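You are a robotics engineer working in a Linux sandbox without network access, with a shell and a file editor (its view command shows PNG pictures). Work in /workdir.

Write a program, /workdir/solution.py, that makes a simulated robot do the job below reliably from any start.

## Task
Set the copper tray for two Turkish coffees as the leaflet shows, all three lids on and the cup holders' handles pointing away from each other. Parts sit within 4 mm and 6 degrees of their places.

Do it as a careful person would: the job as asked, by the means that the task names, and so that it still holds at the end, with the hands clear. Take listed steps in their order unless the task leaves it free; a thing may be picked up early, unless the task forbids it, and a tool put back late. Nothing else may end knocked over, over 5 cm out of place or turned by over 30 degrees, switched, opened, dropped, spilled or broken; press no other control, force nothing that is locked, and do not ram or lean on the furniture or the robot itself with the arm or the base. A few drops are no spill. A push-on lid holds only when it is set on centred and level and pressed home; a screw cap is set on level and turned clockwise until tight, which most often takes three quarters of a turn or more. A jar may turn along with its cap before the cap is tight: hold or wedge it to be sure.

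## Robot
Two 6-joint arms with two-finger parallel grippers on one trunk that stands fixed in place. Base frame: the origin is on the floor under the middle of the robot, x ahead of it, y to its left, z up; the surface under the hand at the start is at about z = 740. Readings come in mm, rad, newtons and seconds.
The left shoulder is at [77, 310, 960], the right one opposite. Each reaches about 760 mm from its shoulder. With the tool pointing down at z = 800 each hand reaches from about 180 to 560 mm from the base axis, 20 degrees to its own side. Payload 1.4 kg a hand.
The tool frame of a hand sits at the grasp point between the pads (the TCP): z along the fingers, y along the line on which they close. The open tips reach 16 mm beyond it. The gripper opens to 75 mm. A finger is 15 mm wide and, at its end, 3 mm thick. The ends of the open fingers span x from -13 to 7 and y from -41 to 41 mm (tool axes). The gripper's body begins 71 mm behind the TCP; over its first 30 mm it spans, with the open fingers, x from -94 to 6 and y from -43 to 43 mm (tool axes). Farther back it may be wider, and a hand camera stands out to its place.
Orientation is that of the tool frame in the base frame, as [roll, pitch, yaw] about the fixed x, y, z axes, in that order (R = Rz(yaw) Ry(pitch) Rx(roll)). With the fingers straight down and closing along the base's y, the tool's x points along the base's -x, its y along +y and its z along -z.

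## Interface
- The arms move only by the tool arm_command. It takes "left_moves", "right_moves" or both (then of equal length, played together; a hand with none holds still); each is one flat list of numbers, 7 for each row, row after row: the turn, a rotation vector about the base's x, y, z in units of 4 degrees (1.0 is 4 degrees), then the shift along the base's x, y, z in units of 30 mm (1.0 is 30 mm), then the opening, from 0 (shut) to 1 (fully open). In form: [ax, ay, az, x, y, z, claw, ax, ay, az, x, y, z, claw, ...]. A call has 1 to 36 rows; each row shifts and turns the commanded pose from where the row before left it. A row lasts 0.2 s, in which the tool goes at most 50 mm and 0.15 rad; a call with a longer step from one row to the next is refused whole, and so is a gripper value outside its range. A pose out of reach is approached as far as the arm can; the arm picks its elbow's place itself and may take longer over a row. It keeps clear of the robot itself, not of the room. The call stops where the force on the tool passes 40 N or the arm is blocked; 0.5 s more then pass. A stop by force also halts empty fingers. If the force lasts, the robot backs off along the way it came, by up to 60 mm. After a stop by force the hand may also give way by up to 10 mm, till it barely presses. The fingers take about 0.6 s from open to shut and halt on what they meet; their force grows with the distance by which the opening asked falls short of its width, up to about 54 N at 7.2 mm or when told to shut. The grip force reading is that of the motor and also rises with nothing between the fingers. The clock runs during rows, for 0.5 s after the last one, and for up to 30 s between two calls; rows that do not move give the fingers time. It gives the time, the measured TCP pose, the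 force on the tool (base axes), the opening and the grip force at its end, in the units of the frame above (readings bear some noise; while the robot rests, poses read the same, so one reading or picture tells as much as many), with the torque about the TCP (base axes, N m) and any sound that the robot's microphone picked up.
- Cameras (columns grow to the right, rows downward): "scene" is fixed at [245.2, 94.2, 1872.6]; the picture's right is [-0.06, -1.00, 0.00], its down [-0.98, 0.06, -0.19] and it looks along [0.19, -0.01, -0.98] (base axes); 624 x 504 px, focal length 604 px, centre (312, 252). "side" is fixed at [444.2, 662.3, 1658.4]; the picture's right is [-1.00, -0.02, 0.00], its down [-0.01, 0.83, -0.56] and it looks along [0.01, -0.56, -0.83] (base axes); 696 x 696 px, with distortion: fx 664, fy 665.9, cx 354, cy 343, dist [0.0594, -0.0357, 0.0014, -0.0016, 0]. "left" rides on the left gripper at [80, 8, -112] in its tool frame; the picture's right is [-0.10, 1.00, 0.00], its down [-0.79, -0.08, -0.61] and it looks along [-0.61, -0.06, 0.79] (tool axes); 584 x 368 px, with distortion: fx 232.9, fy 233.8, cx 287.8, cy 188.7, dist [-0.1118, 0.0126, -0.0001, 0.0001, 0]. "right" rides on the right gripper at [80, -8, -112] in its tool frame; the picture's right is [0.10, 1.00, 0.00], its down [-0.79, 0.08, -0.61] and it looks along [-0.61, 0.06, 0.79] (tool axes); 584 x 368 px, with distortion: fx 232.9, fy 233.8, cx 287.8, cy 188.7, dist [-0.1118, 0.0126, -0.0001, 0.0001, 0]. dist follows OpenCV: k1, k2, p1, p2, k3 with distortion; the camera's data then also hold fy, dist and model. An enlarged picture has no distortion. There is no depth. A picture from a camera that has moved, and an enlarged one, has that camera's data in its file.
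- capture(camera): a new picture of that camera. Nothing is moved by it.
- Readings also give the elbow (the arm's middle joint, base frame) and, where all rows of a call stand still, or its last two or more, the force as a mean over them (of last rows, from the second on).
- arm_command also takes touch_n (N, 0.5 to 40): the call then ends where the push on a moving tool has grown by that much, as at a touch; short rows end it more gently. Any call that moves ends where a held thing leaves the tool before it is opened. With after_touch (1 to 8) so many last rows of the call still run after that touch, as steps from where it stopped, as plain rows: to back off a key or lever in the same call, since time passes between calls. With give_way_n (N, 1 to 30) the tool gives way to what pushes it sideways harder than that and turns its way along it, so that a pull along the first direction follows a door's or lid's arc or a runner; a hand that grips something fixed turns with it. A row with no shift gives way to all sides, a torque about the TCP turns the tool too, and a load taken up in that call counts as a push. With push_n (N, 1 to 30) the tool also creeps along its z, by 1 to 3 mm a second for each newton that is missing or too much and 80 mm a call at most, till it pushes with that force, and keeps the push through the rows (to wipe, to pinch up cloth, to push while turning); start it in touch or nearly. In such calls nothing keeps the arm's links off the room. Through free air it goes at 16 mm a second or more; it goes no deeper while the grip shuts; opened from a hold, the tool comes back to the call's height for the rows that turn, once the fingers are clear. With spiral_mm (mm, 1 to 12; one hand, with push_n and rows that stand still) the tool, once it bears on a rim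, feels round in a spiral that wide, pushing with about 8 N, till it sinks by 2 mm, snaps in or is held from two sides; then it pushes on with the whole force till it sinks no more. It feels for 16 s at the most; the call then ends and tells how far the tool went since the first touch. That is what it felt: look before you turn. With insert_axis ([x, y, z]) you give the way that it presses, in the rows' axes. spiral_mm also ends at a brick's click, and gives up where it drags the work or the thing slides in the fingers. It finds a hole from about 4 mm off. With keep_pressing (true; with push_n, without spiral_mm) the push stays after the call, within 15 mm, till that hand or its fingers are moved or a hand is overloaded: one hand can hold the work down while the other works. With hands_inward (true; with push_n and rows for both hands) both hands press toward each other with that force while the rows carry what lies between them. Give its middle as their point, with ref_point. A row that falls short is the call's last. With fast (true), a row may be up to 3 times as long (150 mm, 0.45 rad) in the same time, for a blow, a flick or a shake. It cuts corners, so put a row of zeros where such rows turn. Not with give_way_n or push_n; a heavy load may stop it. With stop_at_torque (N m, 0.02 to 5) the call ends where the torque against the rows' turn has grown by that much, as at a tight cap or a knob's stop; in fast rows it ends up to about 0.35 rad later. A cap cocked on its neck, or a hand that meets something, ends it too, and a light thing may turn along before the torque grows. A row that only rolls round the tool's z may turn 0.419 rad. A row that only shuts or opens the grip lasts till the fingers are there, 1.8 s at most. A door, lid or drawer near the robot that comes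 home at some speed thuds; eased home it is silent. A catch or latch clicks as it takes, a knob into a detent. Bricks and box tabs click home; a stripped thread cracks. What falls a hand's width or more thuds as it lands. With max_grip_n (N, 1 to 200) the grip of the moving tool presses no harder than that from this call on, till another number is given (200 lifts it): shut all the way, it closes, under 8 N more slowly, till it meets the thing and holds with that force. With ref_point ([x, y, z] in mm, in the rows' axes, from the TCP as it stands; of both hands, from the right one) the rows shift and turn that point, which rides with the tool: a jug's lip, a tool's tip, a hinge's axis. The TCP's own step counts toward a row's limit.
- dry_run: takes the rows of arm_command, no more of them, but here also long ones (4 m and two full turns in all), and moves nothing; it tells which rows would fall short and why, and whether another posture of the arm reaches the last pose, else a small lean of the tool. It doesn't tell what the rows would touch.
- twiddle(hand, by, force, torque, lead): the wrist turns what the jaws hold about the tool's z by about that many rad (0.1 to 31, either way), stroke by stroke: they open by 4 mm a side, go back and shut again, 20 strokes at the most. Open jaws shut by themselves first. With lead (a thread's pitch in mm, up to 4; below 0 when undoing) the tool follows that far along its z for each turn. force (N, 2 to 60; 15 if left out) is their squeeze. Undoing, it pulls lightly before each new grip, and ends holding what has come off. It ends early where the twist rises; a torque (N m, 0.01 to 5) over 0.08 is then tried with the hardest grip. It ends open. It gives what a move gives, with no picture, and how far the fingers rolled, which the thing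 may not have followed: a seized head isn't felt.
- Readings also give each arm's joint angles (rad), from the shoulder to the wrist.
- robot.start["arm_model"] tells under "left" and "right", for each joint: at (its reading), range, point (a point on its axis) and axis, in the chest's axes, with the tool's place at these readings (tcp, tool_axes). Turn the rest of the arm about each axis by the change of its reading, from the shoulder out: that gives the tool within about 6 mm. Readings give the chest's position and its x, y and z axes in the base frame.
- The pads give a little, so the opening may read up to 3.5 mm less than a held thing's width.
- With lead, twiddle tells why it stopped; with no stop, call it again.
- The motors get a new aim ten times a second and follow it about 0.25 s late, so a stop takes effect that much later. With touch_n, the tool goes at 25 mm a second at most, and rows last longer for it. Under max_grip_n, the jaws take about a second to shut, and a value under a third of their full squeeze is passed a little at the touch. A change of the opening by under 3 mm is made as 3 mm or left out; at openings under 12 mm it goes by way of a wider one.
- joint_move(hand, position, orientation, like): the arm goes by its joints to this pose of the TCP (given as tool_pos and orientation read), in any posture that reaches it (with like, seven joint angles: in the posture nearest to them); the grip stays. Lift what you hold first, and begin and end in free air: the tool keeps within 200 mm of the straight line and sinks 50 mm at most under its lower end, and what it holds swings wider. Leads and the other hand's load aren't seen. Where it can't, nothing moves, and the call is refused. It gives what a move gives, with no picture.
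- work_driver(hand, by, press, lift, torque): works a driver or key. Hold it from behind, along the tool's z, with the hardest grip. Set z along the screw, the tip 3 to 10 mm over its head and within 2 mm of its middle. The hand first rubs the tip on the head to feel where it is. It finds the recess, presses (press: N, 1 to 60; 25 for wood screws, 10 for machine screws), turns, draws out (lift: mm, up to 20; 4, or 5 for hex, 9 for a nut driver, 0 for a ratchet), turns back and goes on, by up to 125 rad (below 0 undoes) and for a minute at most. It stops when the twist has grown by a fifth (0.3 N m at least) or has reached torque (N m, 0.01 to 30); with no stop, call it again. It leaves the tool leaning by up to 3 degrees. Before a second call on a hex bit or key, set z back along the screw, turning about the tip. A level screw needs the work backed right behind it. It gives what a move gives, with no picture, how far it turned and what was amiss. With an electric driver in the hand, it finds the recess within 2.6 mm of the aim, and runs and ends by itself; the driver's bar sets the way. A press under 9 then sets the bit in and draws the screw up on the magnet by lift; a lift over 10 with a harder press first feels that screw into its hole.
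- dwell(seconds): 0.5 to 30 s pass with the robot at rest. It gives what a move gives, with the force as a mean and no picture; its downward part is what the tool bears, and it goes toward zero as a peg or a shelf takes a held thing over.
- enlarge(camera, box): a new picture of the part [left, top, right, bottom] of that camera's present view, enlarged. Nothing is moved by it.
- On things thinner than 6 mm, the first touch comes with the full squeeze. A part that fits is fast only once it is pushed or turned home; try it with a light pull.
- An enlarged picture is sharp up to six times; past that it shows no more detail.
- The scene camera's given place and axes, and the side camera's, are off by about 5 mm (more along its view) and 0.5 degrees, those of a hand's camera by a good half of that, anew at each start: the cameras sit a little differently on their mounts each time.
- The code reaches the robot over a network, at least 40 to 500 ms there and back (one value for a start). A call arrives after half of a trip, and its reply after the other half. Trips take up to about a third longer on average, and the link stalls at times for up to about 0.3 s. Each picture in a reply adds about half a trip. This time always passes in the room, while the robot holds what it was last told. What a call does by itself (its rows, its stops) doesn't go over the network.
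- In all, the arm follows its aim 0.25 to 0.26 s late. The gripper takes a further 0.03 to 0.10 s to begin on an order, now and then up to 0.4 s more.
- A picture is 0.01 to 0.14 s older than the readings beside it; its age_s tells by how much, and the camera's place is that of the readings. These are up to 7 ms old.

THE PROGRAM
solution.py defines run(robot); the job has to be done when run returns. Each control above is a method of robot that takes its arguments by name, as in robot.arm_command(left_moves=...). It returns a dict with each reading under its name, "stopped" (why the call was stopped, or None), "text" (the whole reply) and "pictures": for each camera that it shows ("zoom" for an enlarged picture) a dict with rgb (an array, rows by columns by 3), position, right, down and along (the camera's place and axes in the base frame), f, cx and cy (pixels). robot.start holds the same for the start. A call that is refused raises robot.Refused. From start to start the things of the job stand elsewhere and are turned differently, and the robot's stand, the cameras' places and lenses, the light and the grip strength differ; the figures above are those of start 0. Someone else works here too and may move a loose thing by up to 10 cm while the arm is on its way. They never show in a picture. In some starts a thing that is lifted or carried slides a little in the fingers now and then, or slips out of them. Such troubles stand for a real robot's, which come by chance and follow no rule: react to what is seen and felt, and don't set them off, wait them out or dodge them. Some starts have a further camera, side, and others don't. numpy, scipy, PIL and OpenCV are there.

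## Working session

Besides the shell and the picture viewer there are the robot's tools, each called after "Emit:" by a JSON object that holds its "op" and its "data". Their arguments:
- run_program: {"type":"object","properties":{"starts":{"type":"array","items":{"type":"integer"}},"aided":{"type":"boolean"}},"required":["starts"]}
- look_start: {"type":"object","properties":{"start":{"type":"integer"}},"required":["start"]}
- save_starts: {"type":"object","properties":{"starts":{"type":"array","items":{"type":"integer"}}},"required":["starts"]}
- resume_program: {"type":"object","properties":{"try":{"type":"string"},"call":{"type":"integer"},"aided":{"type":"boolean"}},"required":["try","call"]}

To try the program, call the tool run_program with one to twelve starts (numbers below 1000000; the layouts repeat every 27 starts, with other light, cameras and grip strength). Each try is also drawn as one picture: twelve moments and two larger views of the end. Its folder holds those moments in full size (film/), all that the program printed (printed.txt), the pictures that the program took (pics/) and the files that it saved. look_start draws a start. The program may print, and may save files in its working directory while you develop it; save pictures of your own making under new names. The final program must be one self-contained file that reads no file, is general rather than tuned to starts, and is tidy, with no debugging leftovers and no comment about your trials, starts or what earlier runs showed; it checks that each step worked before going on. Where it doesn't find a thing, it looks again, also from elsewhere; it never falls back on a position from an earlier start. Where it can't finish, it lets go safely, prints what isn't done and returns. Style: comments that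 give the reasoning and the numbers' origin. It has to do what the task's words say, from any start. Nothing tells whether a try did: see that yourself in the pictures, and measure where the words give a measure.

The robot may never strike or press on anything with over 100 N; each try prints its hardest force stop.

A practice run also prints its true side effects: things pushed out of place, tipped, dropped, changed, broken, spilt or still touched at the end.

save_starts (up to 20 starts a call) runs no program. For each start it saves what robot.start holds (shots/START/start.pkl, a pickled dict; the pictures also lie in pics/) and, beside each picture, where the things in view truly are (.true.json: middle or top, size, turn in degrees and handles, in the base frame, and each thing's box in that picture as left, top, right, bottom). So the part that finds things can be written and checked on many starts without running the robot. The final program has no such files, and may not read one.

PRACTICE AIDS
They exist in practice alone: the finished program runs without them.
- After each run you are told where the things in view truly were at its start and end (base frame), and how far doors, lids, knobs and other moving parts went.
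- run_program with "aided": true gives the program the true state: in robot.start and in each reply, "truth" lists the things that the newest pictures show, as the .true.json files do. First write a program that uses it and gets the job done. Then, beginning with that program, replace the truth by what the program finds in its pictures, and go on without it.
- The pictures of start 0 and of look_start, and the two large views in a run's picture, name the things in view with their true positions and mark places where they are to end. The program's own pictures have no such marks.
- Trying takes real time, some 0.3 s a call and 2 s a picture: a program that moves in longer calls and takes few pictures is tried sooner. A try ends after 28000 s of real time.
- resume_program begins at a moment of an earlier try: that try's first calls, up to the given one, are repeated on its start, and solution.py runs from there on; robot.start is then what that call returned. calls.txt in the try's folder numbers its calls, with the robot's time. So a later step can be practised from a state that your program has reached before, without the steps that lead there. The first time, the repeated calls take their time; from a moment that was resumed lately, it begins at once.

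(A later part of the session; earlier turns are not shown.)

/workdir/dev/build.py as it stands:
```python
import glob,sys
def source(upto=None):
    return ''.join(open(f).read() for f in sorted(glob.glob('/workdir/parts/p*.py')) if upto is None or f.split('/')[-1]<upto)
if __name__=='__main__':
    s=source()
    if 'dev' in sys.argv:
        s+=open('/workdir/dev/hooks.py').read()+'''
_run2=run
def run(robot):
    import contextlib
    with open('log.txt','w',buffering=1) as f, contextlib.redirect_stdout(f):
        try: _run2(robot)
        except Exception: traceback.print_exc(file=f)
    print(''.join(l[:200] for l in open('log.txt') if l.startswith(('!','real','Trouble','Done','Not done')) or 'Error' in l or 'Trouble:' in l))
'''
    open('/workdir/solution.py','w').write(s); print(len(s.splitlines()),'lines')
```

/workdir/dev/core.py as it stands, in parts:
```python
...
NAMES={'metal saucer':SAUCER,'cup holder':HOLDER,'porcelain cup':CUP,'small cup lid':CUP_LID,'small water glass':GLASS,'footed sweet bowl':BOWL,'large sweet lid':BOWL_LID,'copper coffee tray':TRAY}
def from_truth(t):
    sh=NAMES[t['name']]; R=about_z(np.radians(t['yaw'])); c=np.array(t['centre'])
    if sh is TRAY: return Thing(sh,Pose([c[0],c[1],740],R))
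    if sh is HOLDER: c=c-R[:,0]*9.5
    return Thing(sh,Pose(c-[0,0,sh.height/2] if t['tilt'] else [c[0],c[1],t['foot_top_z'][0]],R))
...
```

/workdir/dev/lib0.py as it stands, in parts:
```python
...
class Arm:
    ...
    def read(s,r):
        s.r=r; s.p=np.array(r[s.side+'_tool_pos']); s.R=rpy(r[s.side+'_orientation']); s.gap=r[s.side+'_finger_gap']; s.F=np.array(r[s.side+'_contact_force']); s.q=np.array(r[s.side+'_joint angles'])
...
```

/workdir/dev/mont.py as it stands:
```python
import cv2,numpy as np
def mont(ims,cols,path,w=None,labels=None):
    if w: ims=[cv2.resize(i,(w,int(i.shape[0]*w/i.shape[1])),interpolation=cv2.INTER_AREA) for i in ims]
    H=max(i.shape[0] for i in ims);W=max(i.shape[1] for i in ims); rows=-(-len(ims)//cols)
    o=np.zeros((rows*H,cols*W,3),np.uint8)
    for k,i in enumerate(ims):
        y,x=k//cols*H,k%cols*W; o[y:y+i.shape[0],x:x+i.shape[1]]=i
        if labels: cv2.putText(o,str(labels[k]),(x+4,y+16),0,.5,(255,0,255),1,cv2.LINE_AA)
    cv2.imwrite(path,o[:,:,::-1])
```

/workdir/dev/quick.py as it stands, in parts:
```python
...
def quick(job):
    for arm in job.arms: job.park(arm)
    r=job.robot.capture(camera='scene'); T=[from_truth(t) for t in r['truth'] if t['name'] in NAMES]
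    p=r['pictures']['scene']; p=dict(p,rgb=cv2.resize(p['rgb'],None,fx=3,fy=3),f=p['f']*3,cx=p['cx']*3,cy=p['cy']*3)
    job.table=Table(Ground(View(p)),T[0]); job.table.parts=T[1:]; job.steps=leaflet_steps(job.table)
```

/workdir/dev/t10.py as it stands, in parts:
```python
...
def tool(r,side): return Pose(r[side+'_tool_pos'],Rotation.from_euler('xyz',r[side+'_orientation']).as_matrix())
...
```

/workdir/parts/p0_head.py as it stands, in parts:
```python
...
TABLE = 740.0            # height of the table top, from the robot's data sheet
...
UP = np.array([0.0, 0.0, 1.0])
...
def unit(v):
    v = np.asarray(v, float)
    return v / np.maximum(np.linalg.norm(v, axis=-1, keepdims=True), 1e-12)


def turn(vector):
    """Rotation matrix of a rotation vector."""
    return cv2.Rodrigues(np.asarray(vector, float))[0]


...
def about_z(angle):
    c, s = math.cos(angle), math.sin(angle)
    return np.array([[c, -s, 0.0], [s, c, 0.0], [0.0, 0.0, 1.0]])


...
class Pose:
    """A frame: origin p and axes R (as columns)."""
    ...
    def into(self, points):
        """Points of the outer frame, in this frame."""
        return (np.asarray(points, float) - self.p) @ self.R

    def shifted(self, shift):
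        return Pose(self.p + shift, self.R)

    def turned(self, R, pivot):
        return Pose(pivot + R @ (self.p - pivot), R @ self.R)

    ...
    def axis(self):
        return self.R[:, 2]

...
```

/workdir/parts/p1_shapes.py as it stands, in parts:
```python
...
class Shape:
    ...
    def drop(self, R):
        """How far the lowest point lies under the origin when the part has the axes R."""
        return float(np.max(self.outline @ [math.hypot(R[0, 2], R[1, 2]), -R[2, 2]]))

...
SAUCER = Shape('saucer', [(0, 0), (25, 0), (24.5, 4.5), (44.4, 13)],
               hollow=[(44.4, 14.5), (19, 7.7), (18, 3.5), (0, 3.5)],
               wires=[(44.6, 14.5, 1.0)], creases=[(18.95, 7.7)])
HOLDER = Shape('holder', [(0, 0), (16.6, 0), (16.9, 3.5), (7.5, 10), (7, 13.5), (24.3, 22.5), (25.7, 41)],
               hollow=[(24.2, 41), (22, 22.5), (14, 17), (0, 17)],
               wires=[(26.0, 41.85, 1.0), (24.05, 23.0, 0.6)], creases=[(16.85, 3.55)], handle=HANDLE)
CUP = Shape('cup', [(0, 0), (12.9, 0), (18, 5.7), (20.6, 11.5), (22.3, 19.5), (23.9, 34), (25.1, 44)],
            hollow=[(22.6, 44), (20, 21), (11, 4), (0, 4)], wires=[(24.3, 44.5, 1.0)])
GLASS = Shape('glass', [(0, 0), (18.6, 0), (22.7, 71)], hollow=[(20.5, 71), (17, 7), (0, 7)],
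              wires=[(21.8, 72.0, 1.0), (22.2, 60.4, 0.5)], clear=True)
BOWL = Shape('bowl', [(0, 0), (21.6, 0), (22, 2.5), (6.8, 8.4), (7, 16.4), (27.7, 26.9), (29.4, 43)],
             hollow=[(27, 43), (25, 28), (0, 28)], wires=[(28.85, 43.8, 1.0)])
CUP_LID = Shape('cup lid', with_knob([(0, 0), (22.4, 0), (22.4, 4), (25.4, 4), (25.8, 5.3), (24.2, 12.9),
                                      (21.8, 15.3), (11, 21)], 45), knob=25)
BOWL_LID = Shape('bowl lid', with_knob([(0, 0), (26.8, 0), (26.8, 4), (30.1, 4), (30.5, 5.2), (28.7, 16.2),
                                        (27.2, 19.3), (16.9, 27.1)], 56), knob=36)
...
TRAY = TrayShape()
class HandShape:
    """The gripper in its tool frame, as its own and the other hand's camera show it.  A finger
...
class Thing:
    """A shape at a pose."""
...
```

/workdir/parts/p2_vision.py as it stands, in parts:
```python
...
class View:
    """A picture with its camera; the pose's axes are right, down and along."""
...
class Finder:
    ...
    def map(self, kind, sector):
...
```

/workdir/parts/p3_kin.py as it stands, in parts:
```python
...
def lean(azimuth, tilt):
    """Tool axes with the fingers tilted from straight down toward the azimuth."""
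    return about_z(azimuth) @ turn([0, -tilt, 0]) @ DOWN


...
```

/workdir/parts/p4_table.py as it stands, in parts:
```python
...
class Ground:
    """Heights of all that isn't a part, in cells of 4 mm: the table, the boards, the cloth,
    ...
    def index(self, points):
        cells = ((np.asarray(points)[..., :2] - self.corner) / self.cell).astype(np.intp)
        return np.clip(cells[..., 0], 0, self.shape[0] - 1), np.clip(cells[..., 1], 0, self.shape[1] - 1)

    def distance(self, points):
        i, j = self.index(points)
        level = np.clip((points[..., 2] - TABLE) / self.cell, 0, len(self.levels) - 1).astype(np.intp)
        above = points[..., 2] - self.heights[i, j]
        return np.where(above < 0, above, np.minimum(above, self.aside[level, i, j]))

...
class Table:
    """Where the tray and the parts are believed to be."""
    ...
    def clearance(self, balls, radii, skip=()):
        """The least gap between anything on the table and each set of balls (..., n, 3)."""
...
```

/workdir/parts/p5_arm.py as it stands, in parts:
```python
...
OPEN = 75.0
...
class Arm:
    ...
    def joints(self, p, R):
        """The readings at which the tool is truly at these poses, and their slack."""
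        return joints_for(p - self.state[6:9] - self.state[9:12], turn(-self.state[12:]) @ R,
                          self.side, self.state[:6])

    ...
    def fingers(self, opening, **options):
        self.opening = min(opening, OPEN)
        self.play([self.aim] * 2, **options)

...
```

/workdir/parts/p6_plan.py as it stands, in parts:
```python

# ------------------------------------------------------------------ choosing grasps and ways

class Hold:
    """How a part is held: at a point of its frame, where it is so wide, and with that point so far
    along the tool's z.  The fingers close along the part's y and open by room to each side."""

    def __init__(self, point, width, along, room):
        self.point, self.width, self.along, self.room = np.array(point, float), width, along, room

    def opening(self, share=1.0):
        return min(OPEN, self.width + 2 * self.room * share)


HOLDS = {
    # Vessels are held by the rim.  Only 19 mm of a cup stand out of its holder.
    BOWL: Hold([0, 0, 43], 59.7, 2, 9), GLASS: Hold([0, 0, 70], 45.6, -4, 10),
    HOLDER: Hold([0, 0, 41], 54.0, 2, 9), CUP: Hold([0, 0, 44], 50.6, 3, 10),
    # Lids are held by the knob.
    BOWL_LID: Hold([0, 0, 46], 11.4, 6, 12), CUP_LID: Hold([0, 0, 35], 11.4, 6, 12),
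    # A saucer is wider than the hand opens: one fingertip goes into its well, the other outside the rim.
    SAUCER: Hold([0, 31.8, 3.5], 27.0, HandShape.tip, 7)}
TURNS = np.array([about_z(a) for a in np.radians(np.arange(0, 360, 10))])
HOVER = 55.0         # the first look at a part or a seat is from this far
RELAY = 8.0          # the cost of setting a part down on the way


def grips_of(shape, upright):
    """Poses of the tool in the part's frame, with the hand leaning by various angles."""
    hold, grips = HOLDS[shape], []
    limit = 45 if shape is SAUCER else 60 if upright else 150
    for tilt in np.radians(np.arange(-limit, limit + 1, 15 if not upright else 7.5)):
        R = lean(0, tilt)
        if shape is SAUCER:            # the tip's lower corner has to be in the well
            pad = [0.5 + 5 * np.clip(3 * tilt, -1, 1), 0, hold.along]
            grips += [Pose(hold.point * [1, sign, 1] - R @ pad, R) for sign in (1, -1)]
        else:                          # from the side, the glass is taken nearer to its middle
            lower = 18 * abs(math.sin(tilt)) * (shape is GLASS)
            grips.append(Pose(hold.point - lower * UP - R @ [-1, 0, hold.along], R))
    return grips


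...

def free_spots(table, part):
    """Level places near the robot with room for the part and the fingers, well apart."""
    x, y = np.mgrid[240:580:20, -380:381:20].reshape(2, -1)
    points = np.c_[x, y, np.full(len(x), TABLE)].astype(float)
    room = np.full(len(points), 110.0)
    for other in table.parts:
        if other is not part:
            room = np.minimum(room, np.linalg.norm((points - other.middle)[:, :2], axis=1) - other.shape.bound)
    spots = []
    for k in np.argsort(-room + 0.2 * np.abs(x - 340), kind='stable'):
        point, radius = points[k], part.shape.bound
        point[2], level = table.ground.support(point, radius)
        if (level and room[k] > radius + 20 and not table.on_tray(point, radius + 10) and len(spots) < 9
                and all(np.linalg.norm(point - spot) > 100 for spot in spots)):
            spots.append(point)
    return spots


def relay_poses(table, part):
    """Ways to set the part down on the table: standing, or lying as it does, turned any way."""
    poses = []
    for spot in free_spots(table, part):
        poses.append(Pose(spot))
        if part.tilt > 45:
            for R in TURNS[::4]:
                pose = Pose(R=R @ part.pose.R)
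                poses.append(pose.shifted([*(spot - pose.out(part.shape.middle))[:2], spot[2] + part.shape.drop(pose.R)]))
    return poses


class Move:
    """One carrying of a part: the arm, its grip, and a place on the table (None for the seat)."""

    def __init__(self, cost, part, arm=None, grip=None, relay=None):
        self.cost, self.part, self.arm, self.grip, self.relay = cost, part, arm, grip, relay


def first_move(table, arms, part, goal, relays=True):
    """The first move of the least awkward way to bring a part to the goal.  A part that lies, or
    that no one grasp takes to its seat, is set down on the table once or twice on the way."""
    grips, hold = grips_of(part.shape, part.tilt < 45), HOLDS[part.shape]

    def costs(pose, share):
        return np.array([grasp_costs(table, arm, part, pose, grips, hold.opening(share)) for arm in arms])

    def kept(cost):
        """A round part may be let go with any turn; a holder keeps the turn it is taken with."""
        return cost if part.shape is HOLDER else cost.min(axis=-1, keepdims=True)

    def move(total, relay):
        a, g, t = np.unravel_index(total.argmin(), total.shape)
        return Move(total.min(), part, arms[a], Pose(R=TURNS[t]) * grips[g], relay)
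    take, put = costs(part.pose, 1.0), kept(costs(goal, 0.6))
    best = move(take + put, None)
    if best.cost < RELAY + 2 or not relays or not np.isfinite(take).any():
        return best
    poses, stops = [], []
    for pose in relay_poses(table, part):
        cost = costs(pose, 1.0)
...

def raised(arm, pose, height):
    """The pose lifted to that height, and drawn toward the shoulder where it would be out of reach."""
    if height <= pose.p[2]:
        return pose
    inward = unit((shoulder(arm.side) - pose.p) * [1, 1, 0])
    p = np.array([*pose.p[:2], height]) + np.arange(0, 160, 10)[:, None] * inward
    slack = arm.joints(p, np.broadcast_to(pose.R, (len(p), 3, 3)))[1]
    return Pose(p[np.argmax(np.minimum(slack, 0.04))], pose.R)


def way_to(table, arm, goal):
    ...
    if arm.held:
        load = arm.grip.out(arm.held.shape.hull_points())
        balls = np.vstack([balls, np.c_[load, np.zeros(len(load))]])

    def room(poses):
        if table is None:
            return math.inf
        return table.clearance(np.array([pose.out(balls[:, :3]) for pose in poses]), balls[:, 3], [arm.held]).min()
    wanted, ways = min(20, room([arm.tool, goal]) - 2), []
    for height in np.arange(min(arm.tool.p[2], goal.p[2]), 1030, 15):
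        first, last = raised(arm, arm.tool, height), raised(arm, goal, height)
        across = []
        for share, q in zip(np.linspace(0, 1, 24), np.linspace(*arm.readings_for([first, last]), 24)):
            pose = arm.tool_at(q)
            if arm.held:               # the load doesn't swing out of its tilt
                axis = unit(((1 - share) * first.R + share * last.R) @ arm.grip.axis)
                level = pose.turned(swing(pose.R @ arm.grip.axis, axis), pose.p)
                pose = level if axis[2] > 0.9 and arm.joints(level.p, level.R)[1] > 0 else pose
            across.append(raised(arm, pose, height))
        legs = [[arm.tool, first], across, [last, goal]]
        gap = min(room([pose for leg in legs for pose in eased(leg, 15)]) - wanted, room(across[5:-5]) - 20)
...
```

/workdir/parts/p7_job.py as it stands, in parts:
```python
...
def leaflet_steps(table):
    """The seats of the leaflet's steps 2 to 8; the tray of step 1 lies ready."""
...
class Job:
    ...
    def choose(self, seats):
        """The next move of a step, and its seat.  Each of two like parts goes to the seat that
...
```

View /workdir/pics/a.png

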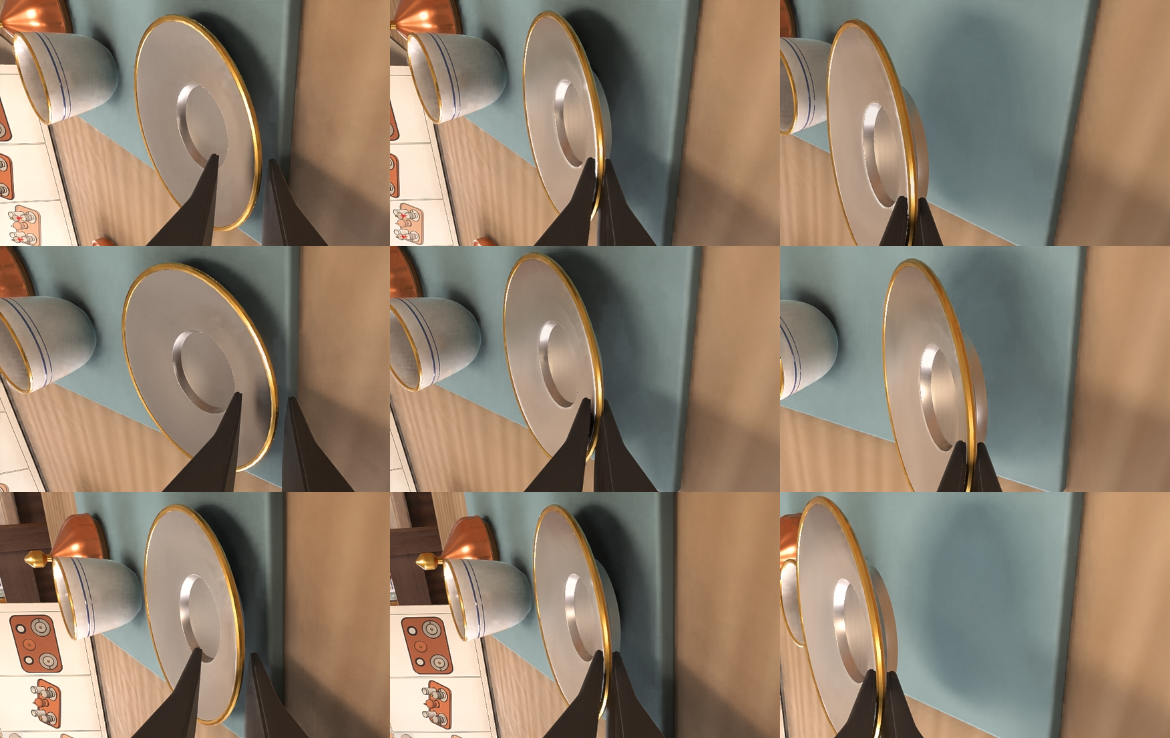

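```bash
cd /workdir && cp -r parts parts_bak1 && python - <<'E'
s=open('parts/p6_plan.py').read()
head='''

# ------------------------------------------------------------------ choosing grasps and ways

class Hold:
    """How a part is held: at a point of its frame, where it is so wide, and with that point so far
    along the tool's z.  The fingers open by room to each side.  Till it is down to entry mm over
    its seat, the part is still free to move sideways."""

    def __init__(self, point, width, along, room, entry=7.0):
        self.point, self.width, self.along = np.array(point, float), width, along
        self.room, self.entry = room, entry
        self.opening = min(OPEN, width + 2 * room)
        self.release = min(self.opening, max(18.0, width + 1.2 * room))      # the tray is crowded


HOLDS = {
    # Vessels are held by the rim.  Only 19 mm of a cup stand out of its holder.
    BOWL: Hold([0, 0, 43], 59.7, 2, 9), GLASS: Hold([0, 0, 70], 45.6, -4, 10),
    HOLDER: Hold([0, 0, 41], 54.0, 2, 9), CUP: Hold([0, 0, 44], 50.6, 3, 10, entry=19),
    # Lids are held by the knob.
    BOWL_LID: Hold([0, 0, 46], 11.4, 6, 12), CUP_LID: Hold([0, 0, 35], 11.4, 6, 12),
    # A saucer is wider than the hand opens, so its edge is pinched from above and below, 11 mm deep.
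    SAUCER: Hold([0, 45.6, 14.5], 2.6, HandShape.tip - 11, 7.7)}
WALL = math.radians(22)      # the slope of a saucer's wall
HOVER = 55.0                 # the first look at a part is from this far
RELAY = 8.0                  # the cost of setting a part down on the way


class Stance:
    """How a grip stands to a resting part: turned about the part's axis.  The hand can't lie as
    flat as a saucer's wall, so there it is steeper by a slant, and the pinch tips the saucer by as
    much.  open places the grip while the fingers are open, shut places the part while it is held."""

    def __init__(self, azimuth, slant=0.0):
        self.slant = slant
        self.open = self.shut = Pose(R=about_z(azimuth))
        if slant:                      # the lower fingertip has to clear the ground, so it stays 3.5 mm off the rim
            hold, tip = HOLDS[SAUCER], turn([slant, 0, 0])
            aside = (hold.opening / 2 - 3.5) * np.array([0, -math.sin(WALL), math.cos(WALL)])
            self.open = self.open * Pose(aside).turned(tip, hold.point)
            self.shut = self.shut * Pose().turned(tip, np.array([0, -SAUCER.foot, 0]))


TURNS = [Stance(a) for a in np.radians(np.arange(0, 360, 10))]
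SLANTS = [Stance(a, s) for a in np.radians(np.arange(0, 360, 10)) for s in np.radians([8, 15, 22, 29])]


def stances_of(shape):
    return SLANTS if shape is SAUCER else TURNS


def grips_of(shape, upright):
    """Poses of the tool in the part's frame, with the hand leaning by various angles."""
    hold = HOLDS[shape]
    if shape is SAUCER:                # either finger may be the upper one
        return [Pose(hold.point - R @ [0.5, 0, hold.along], R)
                for tilt in np.radians([-30, -15, 0, 15, 30]) for flip in (0, math.pi)
                for R in [turn([WALL - math.pi / 2, 0, 0]) @ lean(0, tilt) @ about_z(flip)]]
    grips = []
    for tilt in np.radians(np.arange(-60, 61, 7.5) if upright else np.arange(-150, 151, 15)):
        lower = 18 * abs(math.sin(tilt)) * (shape is GLASS)      # from the side, nearer to its middle
        grips.append(Pose(hold.point - lower * UP - lean(0, tilt) @ [-1, 0, hold.along], lean(0, tilt)))
    return grips


def away(shape, R):
    """The way in which the empty hand comes to a part and leaves it: half up and half along the
    fingers; from under a saucer's rim only along the fingers."""
    return unit(UP * (shape is not SAUCER) - R[..., 2])


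def grasp_costs(table, arm, part, pose, grips, opening, stances):
    """How awkward it is to hold the part at that pose, for each grip and each stance.  Infinite
    where the arm doesn't reach or the hand would touch something."""
    frames = [pose * stance.open for stance in stances]
    axes = np.array([frame.R for frame in frames])
    R = axes @ np.array([grip.R for grip in grips])[:, None]
    p = np.einsum('sij,gj->gsi', axes, np.array([grip.p for grip in grips])) + [frame.p for frame in frames]
    ways = np.stack([p + d * away(part.shape, R) for d in (0, 12, 30, HOVER)] + [p + d * UP for d in (15, 35)])
    slack = arm.joints(ways, np.broadcast_to(R, (len(ways), *R.shape)))[1].min(axis=0)
    balls = HandShape(opening).balls(arm.mount.p)
    gap = np.where((slack > 0.04) & (R[..., 2, 2] < -0.3), np.inf, -1.0)
    if part.shape is HOLDER:           # the fingers stay 45 degrees away from the handle
        gap[np.abs(R[..., 1] @ pose.R[:, 0]) > 0.71] = -1

    def narrow(way, rows, room):
        good = gap > 1
        if good.any():
            centres = way[good, None] + rows[:, :3] @ R[good].transpose(0, 2, 1)
            gap[good] = np.minimum(gap[good], room(centres, rows[:, 3]))
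    # The hand's body keeps off the part itself.  Under a saucer the tips may all but touch the ground.
    narrow(p, balls[balls[:, 2] < -25], lambda c, r: 8 + (part.shape.distance(pose.into(c), False) - r).min(axis=1))
    tips = (balls[:, 2] > -5) & (part.shape is SAUCER)
    if tips.any():
        narrow(p, balls[tips], lambda c, r: 6 * (table.clearance(c, r, [part]) + 1))
    for way in ways:
        narrow(way, balls[~tips], lambda c, r: table.clearance(c, r, [part]))
    tilt, slant = np.arccos(np.clip(-R[..., 2, 2], -1, 1)), np.array([stance.slant for stance in stances])
    cost = ((tilt / 0.75) ** 2 + (slant / 0.35) ** 2 + (np.maximum(0.3 - slack, 0) / 0.18) ** 2
            + (np.maximum(14 - gap, 0) / 7) ** 2 + (np.maximum(5 - gap, 0) / 2) ** 2)
    return np.where(gap > 1, cost, np.inf)


'''
a=s.index('def free_spots'); b=s.index('def relay_poses'); c=s.index('def raised')
mid='''def relay_poses(table, part):
    """Ways to set the part down on the table: standing, or lying as it does, turned any way."""
    poses = []
    for spot in free_spots(table, part):
        poses.append(Pose(spot))
        if part.tilt > 45:
            for stance in TURNS[::4]:
                pose = Pose(R=stance.open.R @ part.pose.R)
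                poses.append(pose.shifted([*(spot - pose.out(part.shape.middle))[:2], spot[2] + part.shape.drop(pose.R)]))
    return poses


class Move:
    """One carrying of a part: the arm, its grip and stance, and a place on the table (None for the seat)."""

    def __init__(self, cost, part, arm, grip, stance, relay):
        self.cost, self.part, self.arm, self.grip, self.stance, self.relay = cost, part, arm, grip, stance, relay


def first_move(table, arms, part, goal, relays=True):
    """The first move of the least awkward way to bring a part to the goal, or just out of the way
    if there is none.  A part that lies, or that no one grasp takes to its seat, is set down on the
    table once or twice on the way."""
    grips, stances, hold = grips_of(part.shape, part.tilt < 45), stances_of(part.shape), HOLDS[part.shape]

    def costs(pose, opening):
        return np.array([grasp_costs(table, arm, part, pose, grips, opening, stances) for arm in arms])

    def kept(cost):
        """A round part may be let go in any stance; a holder keeps the one it is taken with."""
        return cost if part.shape is HOLDER else cost.min(axis=-1, keepdims=True)

    def move(total, relay):
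        a, g, s = np.unravel_index(total.argmin(), total.shape)
        return Move(total.min(), part, arms[a], grips[g], stances[s], relay)
    take = costs(part.pose, hold.opening)
    put = kept(costs(goal, hold.release) if goal else take + np.inf)
    best = move(take + put, None)
    if best.cost < RELAY + 2 or not relays or not np.isfinite(take).any():
        return best
    poses, stops = [], []
    for pose in relay_poses(table, part):
        cost = costs(pose, hold.opening)
        for t in range(0, len(TURNS), 3) if part.shape is HOLDER and pose.axis[2] > 0.99 else [0]:
            poses.append(pose * TURNS[t].open)
            stops.append(kept(np.roll(cost, -t, axis=-1)))
    if not stops:
        return best
    flat = np.array(stops).reshape(len(stops), -1)
    onward = RELAY + (flat + put.ravel()).min(axis=1) if goal else np.zeros(len(stops))
    onward = np.minimum(onward, [RELAY + ((flat + stop).min(axis=1) + onward).min() for stop in flat])
    return min([best] + [move(take + stop + rest, pose) for pose, stop, rest in zip(poses, stops, onward)],
               key=lambda m: m.cost)


'''
tail=s[c:]
tail=tail.replace('''    wanted, ways = min(20, room([arm.tool, goal]) - 2), []
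    for height in np.arange(min(arm.tool.p[2], goal.p[2]), 1030, 15):
''','''    wanted, ways = min(20, room([arm.tool, goal]) - 2), []
    # The empty hand flies higher than any loose part stands, since one may have been moved.
    lowest = max(min(arm.tool.p[2], goal.p[2]), 0 if arm.held else TABLE + 120)
    for height in np.arange(min(lowest, 1020), 1030, 15):
''')
open('parts/p6_plan.py','w').write(head+s[a:b]+mid+tail)
E
cat > dev/t15.py <<'E'
# planner over all layouts from truth
from core import *
import json
class R0:
    def __init__(s,start): s.start=start
for n in map(int,sys.argv[1:]) if sys.argv[1:] else range(27):
    st=pickle.load(open(f'/workdir/shots/{n}/start.pkl','rb'))
    T={}
    for f in glob.glob(f'/workdir/shots/{n}/pics/*true.json'):
        j=json.load(open(f)); j=j if isinstance(j,list) else j['things']
        for t in j:
            if t['name'] in NAMES: T[tuple(t['centre'])]=t
    T=[from_truth(t) for t in T.values()]; tray=[t for t in T if t.shape is TRAY][0]
    p=st['pictures']['scene']; p=dict(p,rgb=cv2.resize(p['rgb'],None,fx=3,fy=3),f=p['f']*3,cx=p['cx']*3,cy=p['cy']*3)
    job=Job(R0(st)); job.table=Table(Ground(View(p)),tray); job.table.parts=[t for t in T if t is not tray]; job.steps=leaflet_steps(job.table)
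    out=[]; t0=time.time()
    for step in job.steps:
        for _ in range(8):
            seats=[s for s in step if not s.part]
            if not seats: break
            try: m,seat=job.choose(seats)
            except Trouble as e:
                out.append(f'!{e}')
                for s in seats: s.part=Thing(s.shape,s.pose); job.table.parts.append(s.part)
                break
            out.append(f"{m.part.shape.name}{'LR'[m.arm.side<0]}{m.cost:.0f}"+(f's{math.degrees(m.stance.slant):.0f}' if m.stance.slant else '')+('>' if m.relay else ''))
            if m.relay: m.part.pose=m.relay
            else: m.part.pose=seat.pose; seat.part=m.part
    print(n,len(T),f'yaw{math.degrees(tray.pose.yaw):.0f} {time.time()-t0:.0f}s',' '.join(out).replace('cup lid','lid').replace('bowl lid','Lid'),flush=True)
E
cd dev && (python t15.py 0 1 2 3 4 5 6 7 8 9 10 11 12 13 > /tmp/a.txt & python t15.py 14 15 16 17 18 19 20 21 22 23 24 25 26 > /tmp/b.txt; wait); cat /tmp/a.txt /tmp/b.txt
```

```text
0 13 yaw-179 4s bowlL1 LidR1 glassR1 glassL2 saucerR4s15 saucerR5s15 holderR0 holderL0 cupR1 cupL1 lidR0 lidL1
1 13 yaw12 5s bowlL1 LidR2 glassL2 glassR2 saucerL4s15 saucerL5s15 holderL0 holderR9> holderL1 cupR1 cupL2 lidR0 lidL1
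2 13 yaw-173 4s bowlL1 LidR1 glassR1 glassL2 saucerR4s15 saucerR5s15 holderL0 holderR0 cupL1 cupR1 lidL0 lidR1
3 13 yaw-90 4s bowlL1 LidR2 glassL1 glassR2 saucerR4s15 saucerL5s15 holderL0 holderR0 cupL1 cupR1 lidL0 lidR1
4 13 yaw-90 4s bowlL1 LidR3 glassL2 glassR2 saucerL4s15 saucerL5s15 holderL0 holderR1 cupL1 cupR2 lidL0 lidR1
5 13 yaw21 4s bowlL1 LidR1 glassR0 glassL1 saucerL4s15 saucerL5s15 holderL0 holderR2 cupR1 cupL2 lidR0 lidL1
6 13 yaw-90 4s bowlL1 LidR2 glassL1 glassR2 saucerR5s15 saucerL5s15 holderL0 holderR0 cupL1 cupR1 lidL0 lidR0
7 13 yaw93 4s bowlL1 LidR1 glassL0 glassR1 saucerR5s15 saucerL5s15 holderR0 holderL0 cupR1 cupL2 lidR0 lidL1
8 13 yaw-90 5s bowlL1 LidR2 glassL0 glassR2 saucerL5s15 saucerL5s15 holderL0 holderR0 cupL1 cupR1 lidL0 lidR0
9 13 yaw4 4s bowlL1 LidR2 glassL2 !no grasp takes the glass to its place saucerL4s15 saucerL6s15 holderL0 holderR2 cupR1 cupL2 lidR1 lidL2
10 13 yaw-90 4s bowlL1 LidR2 glassL2 glassR2 saucerL4s15 saucerL5s15 holderL0 holderR0 cupL1 cupR1 lidR0 lidL0
11 13 yaw-90 4s bowlL1 LidR2 glassR1 glassL2 saucerR4s15 saucerL5s15 holderL0 holderR0 cupL1 cupR1 lidL0 lidR0
12 13 yaw-93 4s bowlL1 LidR1 glassL2 glassR2 saucerR4s15 saucerL5s15 holderL0 holderR0 cupR1 cupL1 lidR0 lidL0
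13 13 yaw180 4s bowlL1 LidR1 glassL1 glassR1 saucerL5s22 saucerR5s15 holderL0 holderR1 cupL1 cupR3 lidR0 lidL1
14 13 yaw-177 4s bowlL2 LidR2 glassR0 glassL2 saucerR4s15 saucerR5s15 holderR1 holderL1 cupL1 cupR2 lidL0 lidR1
15 13 yaw-91 4s bowlL1 LidR2 glassL1 glassR3 saucerL4s15 saucerR5s15 holderL0 holderR0 cupL1 cupR1 lidL0 lidR0
16 13 yaw-90 5s bowlL1 LidR2 glassL2 glassR2 saucerR4s15 saucerL5s15 holderL0 holderR0 cupL1 cupR1 lidL0 lidR0
17 13 yaw-90 4s bowlL1 LidR1 glassL1 glassR2 saucerR4s15 saucerL5s15 holderL0 holderR0 cupR1 cupL1 lidR0 lidL0
18 13 yaw-164 4s bowlL1 LidR1 glassL2 glassR2 saucerR4s15 saucerL5s15 holderR0 holderL1 cupR1 cupL1 lidR0 lidL0
19 13 yaw-8 4s bowlL1 LidR2 glassR2 glassL2 saucerL4s15 saucerR6s15 holderL0 holderR9> holderL1 cupL1 cupR3 lidR0 lidL1
20 13 yaw-89 4s bowlL1 LidR2 glassL2 glassR4 saucerL4s15 saucerR5s15 holderL0 holderR0 cupL1 cupR1 lidL0 lidR0
21 13 yaw-90 4s bowlL1 LidR1 glassR1 glassL2 saucerL4s15 saucerR5s15 holderL0 holderR0 cupL1 cupR1 lidL0 lidR0
22 13 yaw-90 4s bowlL1 LidR2 glassR1 glassL2 saucerR4s15 saucerL5s15 holderL0 holderR0 cupL1 cupR1 lidL0 lidR0
23 13 yaw-90 4s bowlL1 LidR2 glassL1 glassR2 saucerR4s15 saucerL5s15 holderL0 holderR0 cupL1 cupR4 lidL0 lidR0
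24 13 yaw-14 4s bowlL1 LidR2 glassR1 glassL2 saucerL4s15 saucerR5s15 holderR0 holderL1 cupR1 cupL2 lidR0 lidL1
25 13 yaw-2 4s bowlL1 LidR2 glassR1 glassL2 saucerL4s15 saucerL6s15 holderR0 holderL10> holderR2 cupL1 cupR3 lidR0 lidL2
26 13 yaw12 4s bowlL1 LidR1 glassL1 glassR2 saucerL4s15 saucerL5s15 holderL1 holderR2 cupL2 cupR3 lidL1 lidR2
```

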